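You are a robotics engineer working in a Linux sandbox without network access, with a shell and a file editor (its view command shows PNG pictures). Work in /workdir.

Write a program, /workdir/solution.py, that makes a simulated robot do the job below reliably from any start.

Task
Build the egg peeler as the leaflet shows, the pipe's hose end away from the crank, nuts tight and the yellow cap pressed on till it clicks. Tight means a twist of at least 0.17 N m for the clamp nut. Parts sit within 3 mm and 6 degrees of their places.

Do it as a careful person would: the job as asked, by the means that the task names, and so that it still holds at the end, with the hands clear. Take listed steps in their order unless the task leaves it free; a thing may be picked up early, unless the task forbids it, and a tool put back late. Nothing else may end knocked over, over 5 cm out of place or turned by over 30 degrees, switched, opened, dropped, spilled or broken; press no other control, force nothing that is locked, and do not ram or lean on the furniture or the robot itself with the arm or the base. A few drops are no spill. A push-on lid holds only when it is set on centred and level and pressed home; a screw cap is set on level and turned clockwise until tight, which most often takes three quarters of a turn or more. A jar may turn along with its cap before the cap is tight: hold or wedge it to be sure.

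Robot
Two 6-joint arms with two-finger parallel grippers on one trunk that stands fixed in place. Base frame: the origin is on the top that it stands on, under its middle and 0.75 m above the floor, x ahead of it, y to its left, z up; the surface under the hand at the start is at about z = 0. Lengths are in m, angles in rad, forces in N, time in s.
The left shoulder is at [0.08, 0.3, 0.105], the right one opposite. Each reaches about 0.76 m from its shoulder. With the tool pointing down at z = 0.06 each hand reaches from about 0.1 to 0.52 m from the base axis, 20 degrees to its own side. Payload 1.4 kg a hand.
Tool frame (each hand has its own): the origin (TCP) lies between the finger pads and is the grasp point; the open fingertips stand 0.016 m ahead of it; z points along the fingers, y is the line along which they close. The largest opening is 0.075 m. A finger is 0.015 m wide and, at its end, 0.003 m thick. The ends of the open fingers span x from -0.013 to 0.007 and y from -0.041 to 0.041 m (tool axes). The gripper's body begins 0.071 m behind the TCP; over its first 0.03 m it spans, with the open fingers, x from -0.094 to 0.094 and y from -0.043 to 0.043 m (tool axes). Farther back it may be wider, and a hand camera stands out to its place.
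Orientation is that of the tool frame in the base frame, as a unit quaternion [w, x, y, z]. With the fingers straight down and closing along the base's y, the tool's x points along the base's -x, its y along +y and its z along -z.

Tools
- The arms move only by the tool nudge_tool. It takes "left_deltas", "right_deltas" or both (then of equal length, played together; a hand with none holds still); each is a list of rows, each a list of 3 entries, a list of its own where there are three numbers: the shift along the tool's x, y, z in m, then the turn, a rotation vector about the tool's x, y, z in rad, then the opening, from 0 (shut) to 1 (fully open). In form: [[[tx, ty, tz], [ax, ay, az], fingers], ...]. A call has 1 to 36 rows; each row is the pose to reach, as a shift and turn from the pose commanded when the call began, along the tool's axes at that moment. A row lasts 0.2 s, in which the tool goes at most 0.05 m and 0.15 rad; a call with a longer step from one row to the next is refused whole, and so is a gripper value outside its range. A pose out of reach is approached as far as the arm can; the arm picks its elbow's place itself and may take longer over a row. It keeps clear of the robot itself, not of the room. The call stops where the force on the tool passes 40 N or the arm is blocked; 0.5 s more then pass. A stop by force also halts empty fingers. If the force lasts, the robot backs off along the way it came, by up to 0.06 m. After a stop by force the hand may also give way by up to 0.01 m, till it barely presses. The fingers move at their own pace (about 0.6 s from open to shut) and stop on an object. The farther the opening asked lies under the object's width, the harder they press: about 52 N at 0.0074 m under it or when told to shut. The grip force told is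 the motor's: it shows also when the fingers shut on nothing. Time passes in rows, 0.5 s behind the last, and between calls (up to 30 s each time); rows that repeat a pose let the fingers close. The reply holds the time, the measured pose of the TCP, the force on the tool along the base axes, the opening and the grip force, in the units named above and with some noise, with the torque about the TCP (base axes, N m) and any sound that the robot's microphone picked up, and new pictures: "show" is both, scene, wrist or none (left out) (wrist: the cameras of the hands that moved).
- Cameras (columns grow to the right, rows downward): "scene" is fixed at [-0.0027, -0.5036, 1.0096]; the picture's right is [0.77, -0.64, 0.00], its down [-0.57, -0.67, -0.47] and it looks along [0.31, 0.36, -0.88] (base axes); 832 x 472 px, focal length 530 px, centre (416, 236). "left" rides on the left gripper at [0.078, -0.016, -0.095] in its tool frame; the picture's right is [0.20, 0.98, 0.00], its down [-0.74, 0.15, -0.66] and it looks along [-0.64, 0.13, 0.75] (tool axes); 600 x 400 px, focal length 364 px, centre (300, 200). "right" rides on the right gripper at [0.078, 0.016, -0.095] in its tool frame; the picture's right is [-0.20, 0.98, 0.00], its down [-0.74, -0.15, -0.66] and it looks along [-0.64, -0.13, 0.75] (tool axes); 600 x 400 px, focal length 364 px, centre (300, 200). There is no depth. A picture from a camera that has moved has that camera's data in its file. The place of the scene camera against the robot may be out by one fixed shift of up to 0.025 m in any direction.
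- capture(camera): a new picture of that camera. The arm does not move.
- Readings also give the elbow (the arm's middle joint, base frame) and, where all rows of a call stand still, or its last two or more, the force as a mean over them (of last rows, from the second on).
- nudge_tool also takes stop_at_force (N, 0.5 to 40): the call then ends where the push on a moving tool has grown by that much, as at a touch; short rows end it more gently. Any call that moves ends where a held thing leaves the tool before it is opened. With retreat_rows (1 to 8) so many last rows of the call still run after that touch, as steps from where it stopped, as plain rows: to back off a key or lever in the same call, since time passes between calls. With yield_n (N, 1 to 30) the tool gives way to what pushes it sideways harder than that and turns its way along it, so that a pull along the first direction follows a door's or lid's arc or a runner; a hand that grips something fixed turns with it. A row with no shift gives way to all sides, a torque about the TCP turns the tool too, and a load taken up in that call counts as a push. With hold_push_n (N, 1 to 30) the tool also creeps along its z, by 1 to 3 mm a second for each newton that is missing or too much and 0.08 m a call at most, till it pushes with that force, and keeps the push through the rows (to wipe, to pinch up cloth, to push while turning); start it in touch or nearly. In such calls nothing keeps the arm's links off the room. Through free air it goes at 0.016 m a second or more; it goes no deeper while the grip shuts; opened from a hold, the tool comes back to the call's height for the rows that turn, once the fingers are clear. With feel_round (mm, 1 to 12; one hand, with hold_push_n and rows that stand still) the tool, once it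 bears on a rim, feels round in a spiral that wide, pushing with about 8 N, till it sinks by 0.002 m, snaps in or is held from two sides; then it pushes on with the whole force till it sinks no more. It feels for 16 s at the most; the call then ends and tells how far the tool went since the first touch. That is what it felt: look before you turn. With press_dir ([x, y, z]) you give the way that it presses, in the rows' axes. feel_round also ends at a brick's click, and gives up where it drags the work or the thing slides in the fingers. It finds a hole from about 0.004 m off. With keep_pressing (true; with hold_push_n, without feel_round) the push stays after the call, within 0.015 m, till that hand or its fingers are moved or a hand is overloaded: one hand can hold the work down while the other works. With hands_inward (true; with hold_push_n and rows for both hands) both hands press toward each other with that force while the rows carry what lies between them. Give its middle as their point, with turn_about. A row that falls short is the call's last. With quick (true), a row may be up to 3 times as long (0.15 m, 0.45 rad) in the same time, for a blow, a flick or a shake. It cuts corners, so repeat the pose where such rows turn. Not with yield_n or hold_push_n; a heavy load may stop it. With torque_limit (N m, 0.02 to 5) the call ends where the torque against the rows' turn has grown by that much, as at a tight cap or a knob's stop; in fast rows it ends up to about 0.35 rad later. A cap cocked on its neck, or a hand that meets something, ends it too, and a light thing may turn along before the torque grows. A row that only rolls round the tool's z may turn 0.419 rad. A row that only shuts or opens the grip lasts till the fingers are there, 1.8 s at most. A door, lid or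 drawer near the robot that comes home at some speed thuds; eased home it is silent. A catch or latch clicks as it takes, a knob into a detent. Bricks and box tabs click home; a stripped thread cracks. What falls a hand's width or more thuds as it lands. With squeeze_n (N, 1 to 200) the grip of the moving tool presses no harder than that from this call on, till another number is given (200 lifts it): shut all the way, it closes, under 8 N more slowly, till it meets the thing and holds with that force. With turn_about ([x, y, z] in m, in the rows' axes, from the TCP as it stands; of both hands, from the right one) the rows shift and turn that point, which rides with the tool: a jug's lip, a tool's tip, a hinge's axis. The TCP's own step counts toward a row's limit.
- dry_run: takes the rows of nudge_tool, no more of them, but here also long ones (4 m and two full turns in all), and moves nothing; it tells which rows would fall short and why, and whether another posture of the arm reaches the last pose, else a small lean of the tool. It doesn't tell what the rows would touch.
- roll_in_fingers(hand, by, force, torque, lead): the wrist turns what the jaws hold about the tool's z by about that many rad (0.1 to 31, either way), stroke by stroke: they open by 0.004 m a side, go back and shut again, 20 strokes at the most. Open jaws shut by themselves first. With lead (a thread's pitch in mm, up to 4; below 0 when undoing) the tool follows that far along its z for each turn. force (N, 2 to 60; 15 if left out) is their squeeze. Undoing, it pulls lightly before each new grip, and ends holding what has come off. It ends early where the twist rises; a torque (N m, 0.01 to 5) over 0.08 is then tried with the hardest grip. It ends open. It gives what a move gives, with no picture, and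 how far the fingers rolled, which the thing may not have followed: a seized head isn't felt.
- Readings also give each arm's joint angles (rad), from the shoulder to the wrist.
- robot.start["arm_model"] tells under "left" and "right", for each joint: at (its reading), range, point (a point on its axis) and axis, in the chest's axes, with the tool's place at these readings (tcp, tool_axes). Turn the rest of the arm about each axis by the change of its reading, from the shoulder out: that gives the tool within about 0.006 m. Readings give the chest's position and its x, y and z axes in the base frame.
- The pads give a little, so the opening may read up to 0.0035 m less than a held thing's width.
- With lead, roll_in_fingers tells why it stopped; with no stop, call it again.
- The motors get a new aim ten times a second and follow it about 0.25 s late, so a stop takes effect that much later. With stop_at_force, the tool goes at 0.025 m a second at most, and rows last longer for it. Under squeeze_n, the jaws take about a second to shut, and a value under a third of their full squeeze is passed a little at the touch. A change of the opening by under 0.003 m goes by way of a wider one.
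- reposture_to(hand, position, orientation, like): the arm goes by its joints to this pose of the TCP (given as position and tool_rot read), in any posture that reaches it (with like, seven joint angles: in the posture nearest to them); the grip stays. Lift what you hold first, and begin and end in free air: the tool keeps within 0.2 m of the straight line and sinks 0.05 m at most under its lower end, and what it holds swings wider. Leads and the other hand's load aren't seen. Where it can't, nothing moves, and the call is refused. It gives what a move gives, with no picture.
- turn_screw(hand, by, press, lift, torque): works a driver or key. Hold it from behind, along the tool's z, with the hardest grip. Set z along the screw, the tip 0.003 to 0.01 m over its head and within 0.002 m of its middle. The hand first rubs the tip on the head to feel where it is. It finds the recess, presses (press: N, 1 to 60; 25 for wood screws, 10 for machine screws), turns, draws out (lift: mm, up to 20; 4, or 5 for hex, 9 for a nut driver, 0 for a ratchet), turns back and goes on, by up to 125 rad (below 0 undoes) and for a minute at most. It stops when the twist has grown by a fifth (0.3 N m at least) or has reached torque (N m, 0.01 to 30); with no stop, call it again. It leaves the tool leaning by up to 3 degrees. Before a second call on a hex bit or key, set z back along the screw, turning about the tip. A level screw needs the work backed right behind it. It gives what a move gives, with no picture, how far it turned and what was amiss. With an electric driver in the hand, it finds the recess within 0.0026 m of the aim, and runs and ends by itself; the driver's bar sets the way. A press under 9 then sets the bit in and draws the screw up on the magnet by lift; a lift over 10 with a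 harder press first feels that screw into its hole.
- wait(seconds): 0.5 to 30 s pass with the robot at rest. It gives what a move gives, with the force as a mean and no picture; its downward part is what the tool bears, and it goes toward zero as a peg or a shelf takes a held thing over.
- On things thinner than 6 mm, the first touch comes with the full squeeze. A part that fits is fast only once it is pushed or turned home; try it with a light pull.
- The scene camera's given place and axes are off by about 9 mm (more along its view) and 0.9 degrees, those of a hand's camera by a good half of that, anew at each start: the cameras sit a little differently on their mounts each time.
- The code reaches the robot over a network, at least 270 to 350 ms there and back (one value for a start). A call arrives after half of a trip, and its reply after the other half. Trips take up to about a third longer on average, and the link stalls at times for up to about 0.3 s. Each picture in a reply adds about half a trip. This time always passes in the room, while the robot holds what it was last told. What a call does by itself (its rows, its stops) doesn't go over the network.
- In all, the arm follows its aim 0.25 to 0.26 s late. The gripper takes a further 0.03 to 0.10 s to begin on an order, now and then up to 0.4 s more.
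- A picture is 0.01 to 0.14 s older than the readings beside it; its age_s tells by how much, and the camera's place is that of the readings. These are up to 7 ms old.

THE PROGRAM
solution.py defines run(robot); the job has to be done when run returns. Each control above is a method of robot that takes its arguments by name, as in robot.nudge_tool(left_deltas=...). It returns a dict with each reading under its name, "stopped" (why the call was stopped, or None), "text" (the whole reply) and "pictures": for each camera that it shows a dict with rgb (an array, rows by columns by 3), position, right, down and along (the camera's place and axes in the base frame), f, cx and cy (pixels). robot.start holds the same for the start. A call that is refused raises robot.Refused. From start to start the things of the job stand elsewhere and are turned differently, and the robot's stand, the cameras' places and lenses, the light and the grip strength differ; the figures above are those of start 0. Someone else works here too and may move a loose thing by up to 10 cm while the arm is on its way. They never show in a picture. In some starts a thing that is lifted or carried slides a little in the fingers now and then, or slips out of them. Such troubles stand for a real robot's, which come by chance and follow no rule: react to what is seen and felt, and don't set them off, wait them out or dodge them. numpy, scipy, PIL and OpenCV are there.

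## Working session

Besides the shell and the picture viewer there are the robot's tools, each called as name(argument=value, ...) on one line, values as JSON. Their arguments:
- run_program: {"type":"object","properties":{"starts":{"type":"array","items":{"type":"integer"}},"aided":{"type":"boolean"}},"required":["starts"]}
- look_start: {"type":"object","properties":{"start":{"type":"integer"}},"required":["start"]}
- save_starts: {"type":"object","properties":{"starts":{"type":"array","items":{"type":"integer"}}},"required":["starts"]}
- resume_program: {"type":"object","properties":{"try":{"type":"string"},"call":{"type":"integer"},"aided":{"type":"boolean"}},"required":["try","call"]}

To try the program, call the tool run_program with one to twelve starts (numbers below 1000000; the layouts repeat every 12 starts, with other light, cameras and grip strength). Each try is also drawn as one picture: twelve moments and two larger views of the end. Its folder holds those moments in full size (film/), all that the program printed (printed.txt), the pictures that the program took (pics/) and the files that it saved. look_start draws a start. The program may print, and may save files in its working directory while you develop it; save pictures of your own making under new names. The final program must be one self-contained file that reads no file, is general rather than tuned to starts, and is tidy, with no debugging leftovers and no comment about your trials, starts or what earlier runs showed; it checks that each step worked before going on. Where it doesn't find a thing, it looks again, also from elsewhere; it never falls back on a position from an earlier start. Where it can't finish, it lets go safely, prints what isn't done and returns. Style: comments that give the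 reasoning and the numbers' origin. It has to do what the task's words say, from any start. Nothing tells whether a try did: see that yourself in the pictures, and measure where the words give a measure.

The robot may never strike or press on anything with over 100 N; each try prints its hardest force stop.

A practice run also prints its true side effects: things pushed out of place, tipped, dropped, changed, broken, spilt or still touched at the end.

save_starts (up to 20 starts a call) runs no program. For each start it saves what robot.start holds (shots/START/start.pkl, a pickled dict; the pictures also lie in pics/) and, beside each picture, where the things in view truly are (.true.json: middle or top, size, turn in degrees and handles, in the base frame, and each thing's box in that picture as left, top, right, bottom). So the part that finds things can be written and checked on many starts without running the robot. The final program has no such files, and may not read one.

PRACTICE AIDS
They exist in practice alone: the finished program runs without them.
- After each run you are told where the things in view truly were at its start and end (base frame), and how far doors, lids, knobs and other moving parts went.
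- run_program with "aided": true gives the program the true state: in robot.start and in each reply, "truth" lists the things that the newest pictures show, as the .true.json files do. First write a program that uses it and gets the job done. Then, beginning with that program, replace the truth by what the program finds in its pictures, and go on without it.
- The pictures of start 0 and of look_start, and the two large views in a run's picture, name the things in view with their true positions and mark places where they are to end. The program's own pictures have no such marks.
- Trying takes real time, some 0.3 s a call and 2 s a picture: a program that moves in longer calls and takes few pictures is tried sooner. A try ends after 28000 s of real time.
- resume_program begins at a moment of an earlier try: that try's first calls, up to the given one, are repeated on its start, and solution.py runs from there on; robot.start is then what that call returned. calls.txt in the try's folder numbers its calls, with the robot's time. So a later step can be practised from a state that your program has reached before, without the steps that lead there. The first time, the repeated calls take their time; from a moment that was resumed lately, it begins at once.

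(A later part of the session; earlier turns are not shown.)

```bash
cd /workdir && ls && wc -l src/*.py
```

```text
__pycache__
bench.py
cal3.pkl
crops.py
crowd.pkl
dev.py
dev2.py
devtools.py
dims.py
dims2.py
dry2.pkl
e1.py
e2.py
e3.py
edit.py
fr.pkl
fr2.pkl
kin.py
lay.py
lib.py
mock.py
mont.py
o1.txt
o2.txt
p.sh
pics
runs
shots
show.py
solution.py
src
src_old1
src_old2
src_old3
src_old4
src_old5
src_old6
start0
summ.py
t1.py
t10.py
t11.py
t12.py
t13.py
t14.py
t15.py
t16.py
t17.py
t18.py
t19.py
t2.py
t20.py
t21.py
t22.py
t23.py
t24.py
t25.py
t26.py
t27.py
t28.py
t29.py
t3.py
t30.py
t31.py
t32.py
t33.py
t34.py
t35.py
t36.py
t37.py
t38.py
t39.py
t4.py
t40.py
t41.py
t42.py
t43.py
t44.py
t45.py
t46.py
t47.py
t48.py
t49.py
t5.py
t50.py
t51.py
t52.py
t53.py
t54.py
t55.py
t56.py
t57.py
t58.py
t59.py
t6.py
t60.py
t61.py
t62.py
t63.py
t64.py
t65.py
t66.py
t67.py
t68.py
t7.py
t8.py
t9.py
v
vis0.py
   248 src/a_geom.py
   165 src/b_models.py
   349 src/c_vision.py
    71 src/d_kin.py
   169 src/e_arm.py
   227 src/f_scene.py
   170 src/g_reach.py
   204 src/h_motion.py
   249 src/i_survey.py
   299 src/j_hands.py
   277 src/k_fit.py
   118 src/l_job.py
  2546 total
```

View /workdir/v/a.png

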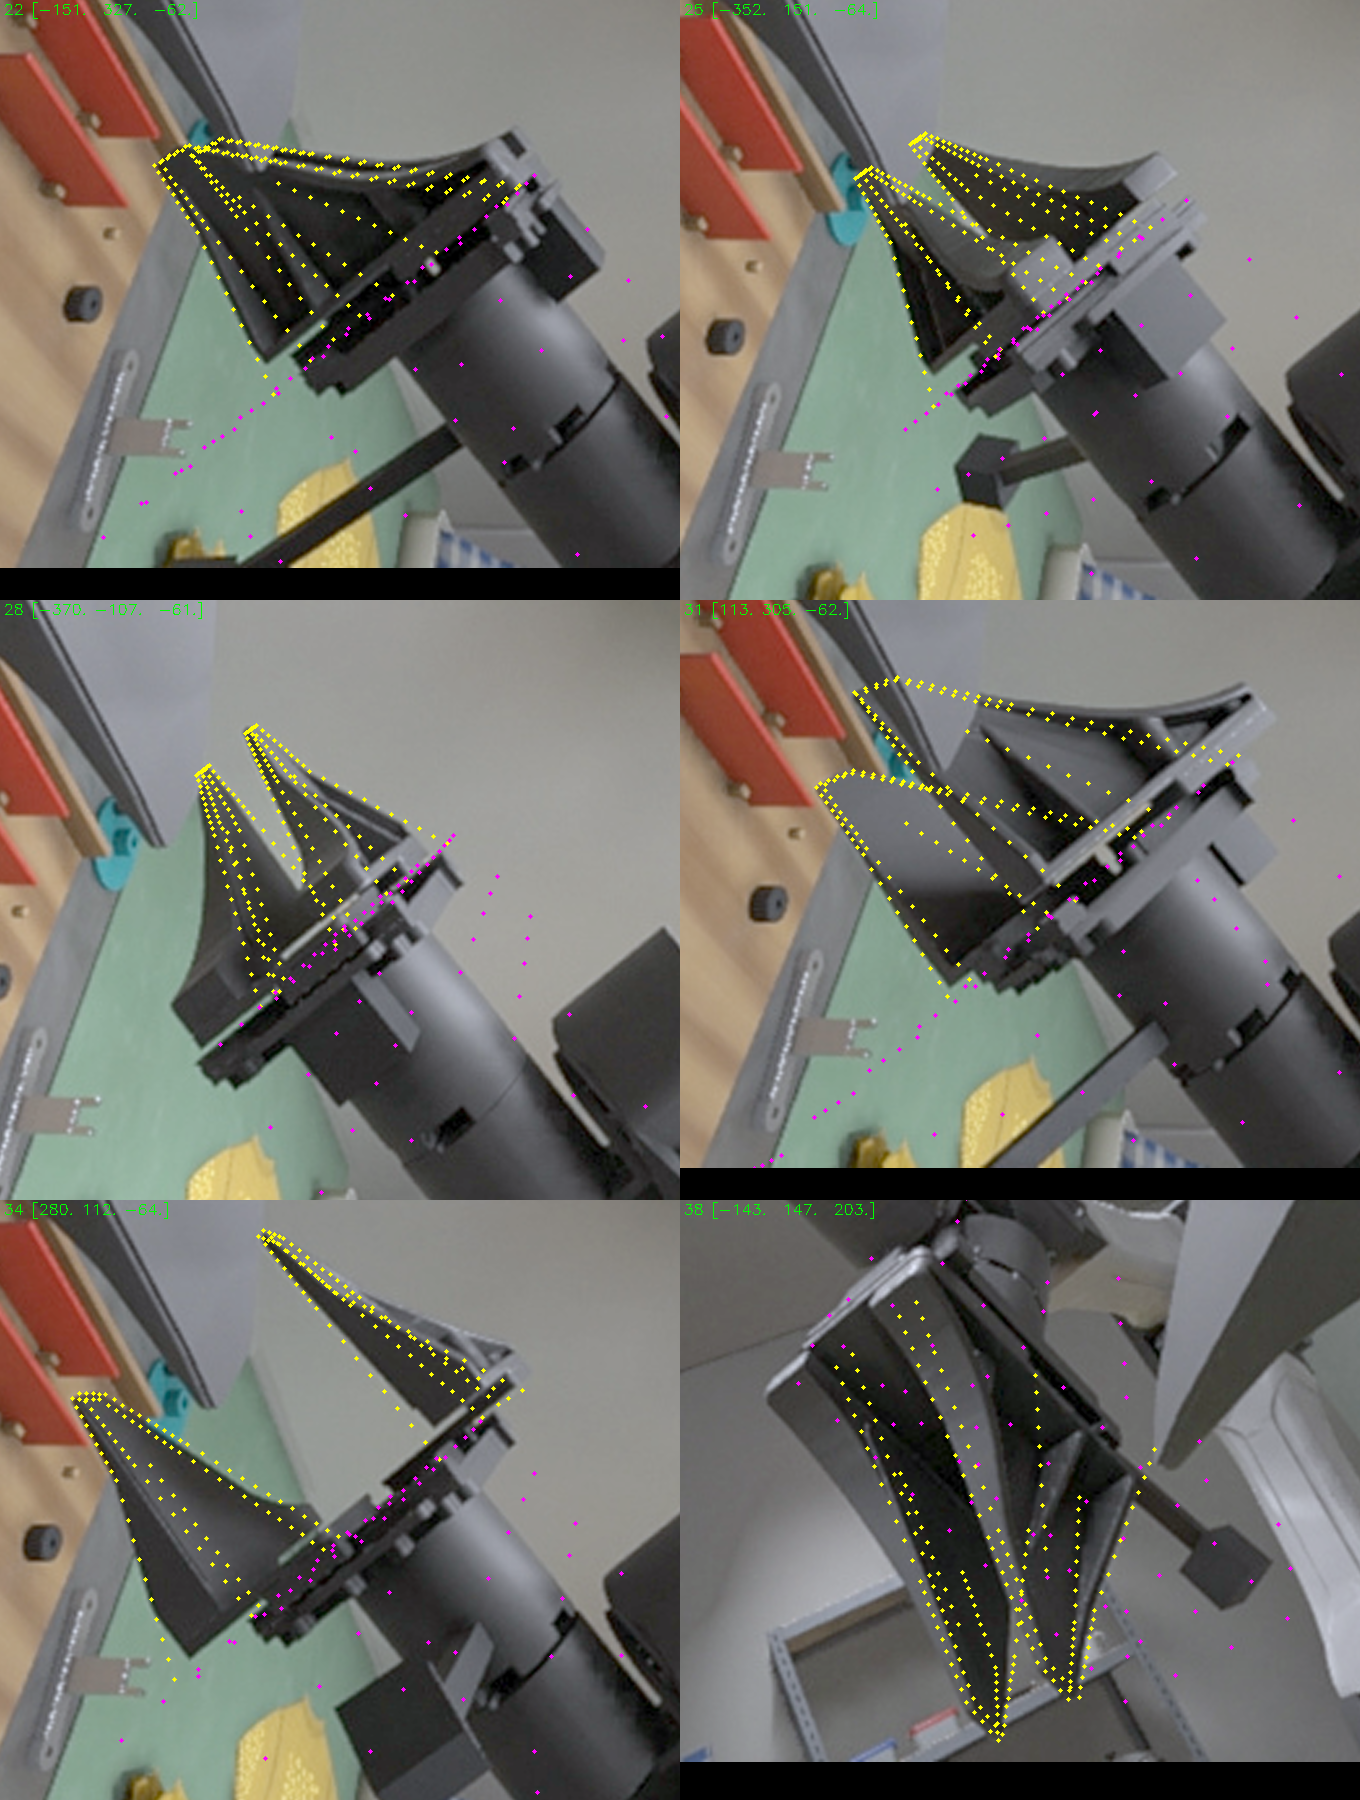

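```bash
cd /workdir && cat t68.py && cat src/a_geom.py src/b_models.py
```

```text
from devtools import *
import mont
L=load_log('030_start0'); ims=[]
for n in map(int,sys.argv[1:]):
    J,V=state(L,n); v=V[0]; R=J.arms[1]; T=R.tool; g=R.gap/2; s=2.6
    im=draw(v,[],s,0.6)
    P=np.vstack([(np.vstack([TIP_POINTS,ROOT_POINTS])+[0,g,0])*[1,k,1] for k in BOTH])
    for Q,col in ((P,(0,255,255)),(BODY_POINTS,(255,0,255))):
        for u in (v.pixels(apply(T,Q))+0.5)*s-0.5: cv2.circle(im,tuple(int(x) for x in np.round(u)),2,col,-1)
    c=((v.pixels(apply(T,np.array([-0.01,0,-0.06])))+0.5)*s).astype(int); im=np.pad(im,((400,400),(400,400),(0,0)))
    im=im[c[1]+100:c[1]+700,c[0]+60:c[0]+740][::-1,::-1].copy(); cv2.putText(im,f'{n} {np.round(apply(inv(T),v.eye)*1000)}',(3,14),0,0.5,(0,255,0),1); ims.append(im)
mont.mont(ims,'v/a.png',2)
import copy
import itertools
from collections import namedtuple

import cv2
import numpy as np
from numpy.lib.stride_tricks import sliding_window_view
from scipy.optimize import linear_sum_assignment
from scipy.spatial import ConvexHull
from scipy.spatial.transform import Rotation

MM = 0.001
DEG = np.pi / 180
EX, EY, EZ = np.eye(3)
HANDS = ("left", "right")


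# ---------------------------------------------------------------- poses

def unit(v):
    return v / np.linalg.norm(v, axis=-1, keepdims=True)


def rot(vector):
    return cv2.Rodrigues(np.asarray(vector, float))[0]


def rotvec(R):
    return Rotation.from_matrix(R).as_rotvec()


def pose(R=None, p=(0, 0, 0)):
    T = np.eye(4)
    if R is not None:
        T[:3, :3] = R
    T[:3, 3] = p
    return T


def shift(x=0.0, y=0.0, z=0.0):
    return pose(None, (x, y, z))


def turn(axis, angle):
    return pose(rot(np.asarray(axis, float) * angle))


def turns(axis, angles):
    """Poses turned about coordinate axis number `axis`, one for each angle."""
    angles = np.asarray(angles, float)
    T = np.zeros(angles.shape + (4, 4)) + np.eye(4)
    i, j = (axis + 1) % 3, (axis + 2) % 3
    T[..., i, i] = T[..., j, j] = np.cos(angles)
    T[..., j, i], T[..., i, j] = np.sin(angles), -np.sin(angles)
    return T


def inv(T):
    return pose(T[:3, :3].T, -T[:3, :3].T @ T[:3, 3])


def apply(T, X):
    return np.asarray(X) @ T[:3, :3].T + T[:3, 3]


def nudged(T, step):
    """T shifted by step[:3] and turned about its own origin by step[3:], in outer axes."""
    return pose(rot(step[3:]) @ T[:3, :3], T[:3, 3] + step[:3])


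def gap_between(A, B):
    """The step for which nudged(B, step) is A."""
    return np.r_[A[:3, 3] - B[:3, 3], rotvec(A[:3, :3] @ B[:3, :3].T)]


def heading(v):
    return np.arctan2(v[1], v[0])


def wrap(angle):
    return (angle + np.pi) % (2 * np.pi) - np.pi


def swing(a, b):
    """The smallest rotation that takes direction a to direction b."""
    a, b = unit(np.asarray(a, float)), unit(np.asarray(b, float))
    axis = np.cross(a, b)
    size = np.linalg.norm(axis)
    if size < 1e-9:
        return np.eye(3) if a @ b > 0 else rot(np.pi * across(a)[0])
    return rot(axis / size * np.arctan2(size, a @ b))


def thinned(rows, most):
    return rows[np.linspace(0, len(rows) - 1, min(len(rows), most)).astype(int)]


def across(axis):
    """Two unit vectors square to the axis and to each other."""
    u = unit(np.cross(axis, EX if abs(axis[0]) < 0.8 else EY))
    return u, np.cross(axis, u)


# ---------------------------------------------------------------- solid models

class Solid:
    """A convex body: its bounding planes, its corners and points along its edges.
    `painted` tells whether it has the main colour of the thing that it belongs to."""

    def __init__(self, corners, painted):
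        self.painted = painted
        self.corners = np.asarray(corners, float)
        planes = ConvexHull(self.corners).equations
        self.planes = planes[np.unique(np.round(planes, 5), axis=0, return_index=True)[1]]
        self.barrel = None
        self.edges = []

    def with_straight_edges(self):
        touches = np.abs(self.corners @ self.planes[:, :3].T + self.planes[:, 3]) < 1e-6
        for i, j in itertools.combinations(range(len(self.corners)), 2):
            if (touches[i] & touches[j]).sum() >= 2:
                self.edges.append(line_points(self.corners[i], self.corners[j]))
        return self


EDGE_STEP = 1.5 * MM


def line_points(a, b):
    n = max(1, int(np.linalg.norm(b - a) / EDGE_STEP))
    s = (np.arange(n)[:, None] + 0.5) / n
    return np.c_[a + s * (b - a), np.tile(unit(b - a), (n, 1))]


def circle_points(centre, axis, radius, n=None):
    u, v = across(axis)
    n = n or max(16, int(2 * np.pi * radius / EDGE_STEP))
    a = 2 * np.pi * np.arange(n)[:, None] / n
    return np.c_[centre + radius * (np.cos(a) * u + np.sin(a) * v), np.cos(a) * v - np.sin(a) * u]


def hull(corners_mm, painted=True):
    return Solid(np.array(corners_mm, float) * MM, painted).with_straight_edges()


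def box(xs, ys, zs, painted=True):
    return hull(list(itertools.product(xs, ys, zs)), painted)


def slab(xs, outline_yz):
    return hull([(x, y, z) for x in xs for y, z in outline_yz])


def rod(axis, through, radius, span, painted=True):
    """A cylinder along a coordinate axis; all lengths in mm."""
    ends = [(np.array(through, float) + axis * s) * MM for s in span]
    solid = Solid(np.vstack([circle_points(e, axis, radius * MM, 16)[:, :3] for e in ends]), painted)
    solid.edges = [circle_points(e, axis, radius * MM) for e in ends]
    solid.barrel = np.r_[ends[0], ends[1], radius * MM]
    return solid


def post(x, y, radius, zs, painted=True):
    return rod(EZ, (x, y, 0), radius, zs, painted)


def bore(x, y, z, radius):
    """The rim of an upright hole: seen as an edge, but it hides nothing."""
    return circle_points(np.array([x, y, z]) * MM, EZ, radius * MM)


class Shape:
    """A union of solids, with the edges that a camera can see of it."""

    def __init__(self, solids, rims=()):
        self.solids = solids
        self.planes = np.vstack([s.planes for s in solids])
        self.first = np.cumsum([0] + [len(s.planes) for s in solids[:-1]])
        self.corners = np.vstack([s.corners for s in solids])
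        self.radius = np.linalg.norm(self.corners - self.corners.mean(0), axis=1).max()
        self.barrels = [s.barrel for s in solids if s.barrel is not None]
        edges = np.vstack([e for s in solids for e in s.edges])
        self.edges = np.vstack([edges[self._creased(edges)], *rims])
        self.body = self._body_points()

    def _body_points(self):
        """Two dozen points spread through the parts that have the main colour."""
        chance = np.random.default_rng(0)
        painted = [s for s in self.solids if s.painted]
        sizes = np.array([ConvexHull(s.corners).area for s in painted])
        picks = [painted[k].corners for k in chance.choice(len(painted), 24, p=sizes / sizes.sum())]
        return np.array([0.25 * c.mean(0) + 0.75 * chance.dirichlet(np.full(len(c), 1 / len(c))) @ c
                         for c in picks])

    def _creased(self, edges):
        """Where solids join flush there is no edge: the body fills half a turn around it."""
        X, t = edges[:, :3], edges[:, 3:]
        u = unit(np.cross(t, [0.31, 0.57, 0.76]))
        v = np.cross(t, u)
        filled = np.mean([self.depth(X + 0.6 * MM * (np.cos(a) * u + np.sin(a) * v)) > 0
                          for a in np.arange(24) * np.pi / 12], axis=0)
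        return (filled < 0.44) | ((filled > 0.6) & (filled < 0.9))

    def depth(self, X):
        """How far points lie inside the shape; below zero, about how far outside."""
        out = X @ self.planes[:, :3].T + self.planes[:, 3]
        return -np.maximum.reduceat(out, self.first, axis=1).min(axis=1)

    def outline(self, eye):
        """Edge points and their directions, with the sides of the cylinders as seen from eye."""
        lines = [self.edges]
        for barrel in self.barrels:
            a, b, radius = barrel[:3], barrel[3:6], barrel[6]
            axis = unit(b - a)
            to_eye = (eye - a) - axis * ((eye - a) @ axis)
            far = np.linalg.norm(to_eye)
            if far > 1.05 * radius:
                near = to_eye / far
                side = np.cross(axis, near) * np.sqrt(1 - (radius / far) ** 2)
                for sign in (-1, 1):
                    rim = radius * (near * radius / far + sign * side)
                    lines.append(line_points(a + rim, b + rim))
        return np.vstack(lines)

    def hides(self, X, eye, grow=-0.25 * MM):
        """Whether the shape, grown by so much, lies between the points and the eye."""
        normals = self.planes[:, :3].astype(np.float32)
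        start = X.astype(np.float32) @ normals.T + (self.planes[:, 3] - grow).astype(np.float32)
        rate = (eye - X).astype(np.float32) @ normals.T
        rate[np.abs(rate) < 1e-9] = 1e-9
        t = -start / rate
        enter = np.maximum.reduceat(np.where(rate < 0, t, 0), self.first, axis=1)
        leave = np.minimum.reduceat(np.where(rate > 0, t, 1), self.first, axis=1)
        return (np.maximum(enter, 0) < np.minimum(leave, 1)).any(axis=1)


class Group:
    """Shapes at fixed poses, which can be fitted to a picture as one."""

    def __init__(self, members):
        self.members = [(shape, T, inv(T)) for shape, T in members]

    def outline(self, eye):
        parts = [(shape.outline(apply(back, eye)), T) for shape, T, back in self.members]
        return np.vstack([np.c_[apply(T, e[:, :3]), e[:, 3:] @ T[:3, :3].T] for e, T in parts])

    def hides(self, X, eye):
        return np.any([shape.hides(apply(back, X), apply(back, eye)) for shape, _, back in self.members], axis=0)


# ---------------------------------------------------------------- the kit
# Sizes are in mm, measured on the parts. The frame's origin is on the table under the middle
# of its plate, with x toward the crank; most other origins are at the part's middle.

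PIERS, STUD_Y, ROLLER_Y, GUARD_Y, SPINDLE_XY = (-125, 45), 47, 13, 35, (113, -13)
PLATE_TOP, PIER_TOP, STUD_TOP, SLOT_FLOOR, BOSS_TOP, SPINDLE_TOP = 16, 49.6, 99.6, 60.5, 48, 105.4
BOTH = (-1, 1)


def frame_shape():
    solids = [box((-149.5, 149.5), (-64.5, 64.5), (4, PLATE_TOP)),
              post(*SPINDLE_XY, 10.75, (PLATE_TOP, BOSS_TOP)),
              post(*SPINDLE_XY, 4.9, (BOSS_TOP, SPINDLE_TOP), False)]
    for x, inward in zip(PIERS, (1, -1)):
        solids.append(box((x - 10.5, x + 10.5), (-58.5, 58.5), (PLATE_TOP, PIER_TOP)))
        back, wall, mouth = x + inward * np.array([13.2, 15.45, 27.3])
        for side in BOTH:
            y = side * GUARD_Y
            solids += [post(x, side * STUD_Y, 2.7, (PIER_TOP, STUD_TOP), False),
                       box((back, mouth), (y - 6.6, y + 6.6), (PLATE_TOP, SLOT_FLOOR)),
                       box((back, wall), (y - 6.6, y + 6.6), (SLOT_FLOOR, 82))]
            solids += [box((wall, mouth), (y + 2.8 * s, y + 6.6 * s), (SLOT_FLOOR, 82)) for s in BOTH]
    return Shape(solids)


def pan_shape():
    def wall(xs, ys):
        return hull([(x - lean * np.sign(x), y - lean * np.sign(y), z)
                     for x in xs for y in ys for z, lean in ((-11, 0.5), (13.6, 0))])
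    return Shape([box((-72, 72), (-26.6, 26.6), (-14, -11))]
                 + [wall((-72.5, 72.5), (24.7 * s, 27.1 * s)) for s in BOTH]
                 + [wall((70.1 * s, 72.5 * s), (-27.1, 27.1)) for s in BOTH])


def block_shape():
    bar = (-8.95, 8.95)
    middle = [(-8.3, -4.5), (8.3, -4.5), (8.3, 9.2), (5.7, 13), (-5.7, 13), (-8.3, 9.2)]
    outer = [(47, -4.5), (47, 13), (20.3, 13), (17.7, 9.2), (17.7, -4.5)]
    return Shape([box(bar, (-47, 47), (-13, -4.5)), slab(bar, middle)]
                 + [post(0, STUD_Y * s, 11, (-13, 13)) for s in BOTH]
                 + [slab(bar, [(y * s, z) for y, z in outer]) for s in BOTH],
                 [bore(0, STUD_Y * s, z, 3.5) for s in BOTH for z in (-13, 13)])


def clamp_shape():
    """Its origin is 20 mm over its underside."""
    prong = [(11.3, 30), (11.3, 44), (8.5, 44), (6.7, 41), (6.7, 30)]
    return Shape([box((-8.9, 8.9), (-47, 47), (-20, -11.7)),
                  box((-3.85, 3.85), (-11.3, 11.3), (-11.7, 30))]
                 + [post(0, STUD_Y * s, 11, (-20, -11.7)) for s in BOTH]
                 + [slab((-3.85, 3.85), [(y * s, z) for y, z in prong]) for s in BOTH],
                 [bore(0, STUD_Y * s, z, 3.35) for s in BOTH for z in (-20, -11.7)])


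def shaft(radius, span, painted=True):
    return rod(EX, (0, 0, 0), radius, span, painted)


def roller_shape(driven):
    """Its origin is in the middle of the rubber; the gears are toward +x."""
    solids = [shaft(12, (-73, 73)), shaft(13, (98.2, 106), False),
              shaft(4, (-99.5, 117.6 if driven else 98.2), False)]
    return Shape(solids + [shaft(8.5, (117.6, 127.5), False)] * driven)


def pipe_shape():
    """Its origin is midway between the collars; the hose end is toward -x."""
    return Shape([shaft(6, (-112.1, 93.6)), shaft(6.65, (-123.7, -112.1), False)]
                 + [shaft(9.2, (78 * s - 1.2, 78 * s + 1.2)) for s in BOTH])


def ring_shape(radius, height, hole):
    return Shape([post(0, 0, radius, (-height / 2, height / 2))],
                 [bore(0, 0, s * height / 2, hole) for s in BOTH])


def wheel_shape():
    """Its origin is on its axis, 10 mm over its underside; the handle is toward +x."""
    return Shape([post(0, 0, 40, (-10, -2)), post(0, 0, 11.9, (-2, 12)),
                  post(31, 0, 6.75, (-2, 30), False)], [bore(0, 0, z, 5.15) for z in (-10, 12)])


def cap_shape():
    return Shape([post(0, 0, 9.9, (-8, 5))])


TRAY_RIM = Shape([box((152, 160), (-125, 125), (8, 29))])


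def tray_shape(fittings):
    return Shape([box((-160, 160), (-125, 125), (0, 8)), *TRAY_RIM.solids, *fittings])


def cradles():
    places = [(x, y, 11) for x in (-11, 44) for y in (-73, 97)] + [(101, y, 13) for y in (-73, 50)]
    return [box((x - w, x + w), (y - 4, y + 4), (8, 30), False) for x, y, w in places]


def pegs():
    return ([post(-133, y, 2.5, (8, 17), False) for y in (-90, -30, 30, 90)]
            + [post(-12, 80, 4, (8, 19), False), post(69, -74, 4, (8, 19), False)]
            + [box((x - 8.5, x + 8.5), (y - 4.5, y + 4.5), (8, 20), False) for x in (55, 110) for y in (4, 96)])


def leaflet_shape():
    """An A3 sheet on a stand, leaning back by 29 degrees; the origin is under its lower edge."""
    return Shape([hull([(x + back, y, z) for x, z in ((0, 2), (147, 267)) for back in (0, 2) for y in (-210, 210)])])


class Kind:
    """A kind of thing. `ups` are the directions of its own that can point up when it lies loose;
    `spin` is the axis about which it is round, `flips` those of half turns that leave it alike.
    `facing` marks furnishings, which are set up with their front toward the robot. A `weight` (N)
    is given where it is enough to pull the arm down."""

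    def __init__(self, name, shape, colour, count=1, ups=(EZ,), spin=None, flips=(), facing=False, weight=0.0):
        self.name, self.shape, self.colour, self.count = name, shape, colour, count
        self.spin, self.facing, self.weight = spin, facing, weight
        self.twins = [np.eye(4)] + [turn(axis, np.pi) for axis in flips]
        self.radius = np.linalg.norm(shape.corners, axis=1).max()
        self.rests = [pose(swing(up, EZ), (0, 0, -(shape.corners @ unit(up)).min())) for up in ups]

    def nearest(self, T, other):
        """Of the poses that look just like T, the one that is turned least against `other`."""
        options = [T @ twin for twin in self.twins]
        if self.spin is not None:
            options = [pose(swing(other[:3, :3] @ self.spin, A[:3, :3] @ self.spin) @ other[:3, :3], A[:3, 3])
                       for A in options]
        return max(options, key=lambda A: np.trace(A[:3, :3].T @ other[:3, :3]))

    def rest_like(self, T):
        """The way of lying that T comes nearest to."""
        return min(self.rests, key=lambda rest: min(self.apart(turn(EZ, angle) @ pose(rest[:3, :3]), pose(T[:3, :3]))
                                                    for angle in np.arange(0, 360, 30) * DEG))

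    def apart(self, T, other):
        """About how far the points of this kind of thing lie apart in two poses."""
        step = gap_between(self.nearest(T, other), other)
        return np.linalg.norm(step[:3]) + self.radius * np.linalg.norm(step[3:])


FRAME = Kind("frame", frame_shape(), "green")
PAN = Kind("shell pan", pan_shape(), "yellow", 1, (EZ, -EZ, EY), flips=[EZ], weight=0.4)
BLOCK = Kind("bearing block", block_shape(), "pale", 2, (EZ, -EZ, EX), flips=[EZ])
DRIVE = Kind("drive roller", roller_shape(True), "orange", spin=EX, weight=1.45)
IDLER = Kind("idle roller", roller_shape(False), "blue", spin=EX, weight=1.4)
CLAMP = Kind("bearing clamp", clamp_shape(), "pale", 2, (EZ, EX - 0.13 * EZ), flips=[EZ])
NUT = Kind("clamp nut", ring_shape(11.4, 14, 3.1), "dark", 4, (EZ, EX), EZ, [EX])
GUARD = Kind("side guard", Shape([box((-68.6, 68.6), (-1.9, 1.9), (-20.8, 20.8))]), "red", 2,
             (EZ, EY), flips=[EX, EY, EZ])
SPACER = Kind("spacer", ring_shape(11, 26, 5.4), "pale", 1, (EZ, EX), EZ, [EX])
WHEEL = Kind("crank wheel", wheel_shape(), "teal", 1, (EZ, -EZ - 0.41 * EX))
CAP = Kind("spindle cap", cap_shape(), "yellow", 1, (EZ, EX), EZ)
PIPE = Kind("spray pipe", pipe_shape(), "copper", spin=EX, weight=0.4)
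PARTS = (PAN, BLOCK, DRIVE, IDLER, CLAMP, NUT, GUARD, SPACER, WHEEL, CAP, PIPE)
TRAY = Kind("tray", tray_shape([]), "wood", 2, facing=True)
FITTED_TRAYS = {"left": tray_shape(cradles()), "right": tray_shape(pegs())}
LEAFLET = Kind("leaflet", leaflet_shape(), "pale", facing=True)
WALL = Shape([box((188, 230), (-700, 700), (0, 500))])  # behind the leaflet, in its axes

# Where the long parts lie on the trays while they are in their cradles and holders (mm).
CRADLED = {DRIVE: [(-11, 12, 26)], IDLER: [(44, 12.5, 26)], PIPE: [(101, -12.7, 28)],
           GUARD: [(55, 50, 31), (110, 50, 31)]}
```

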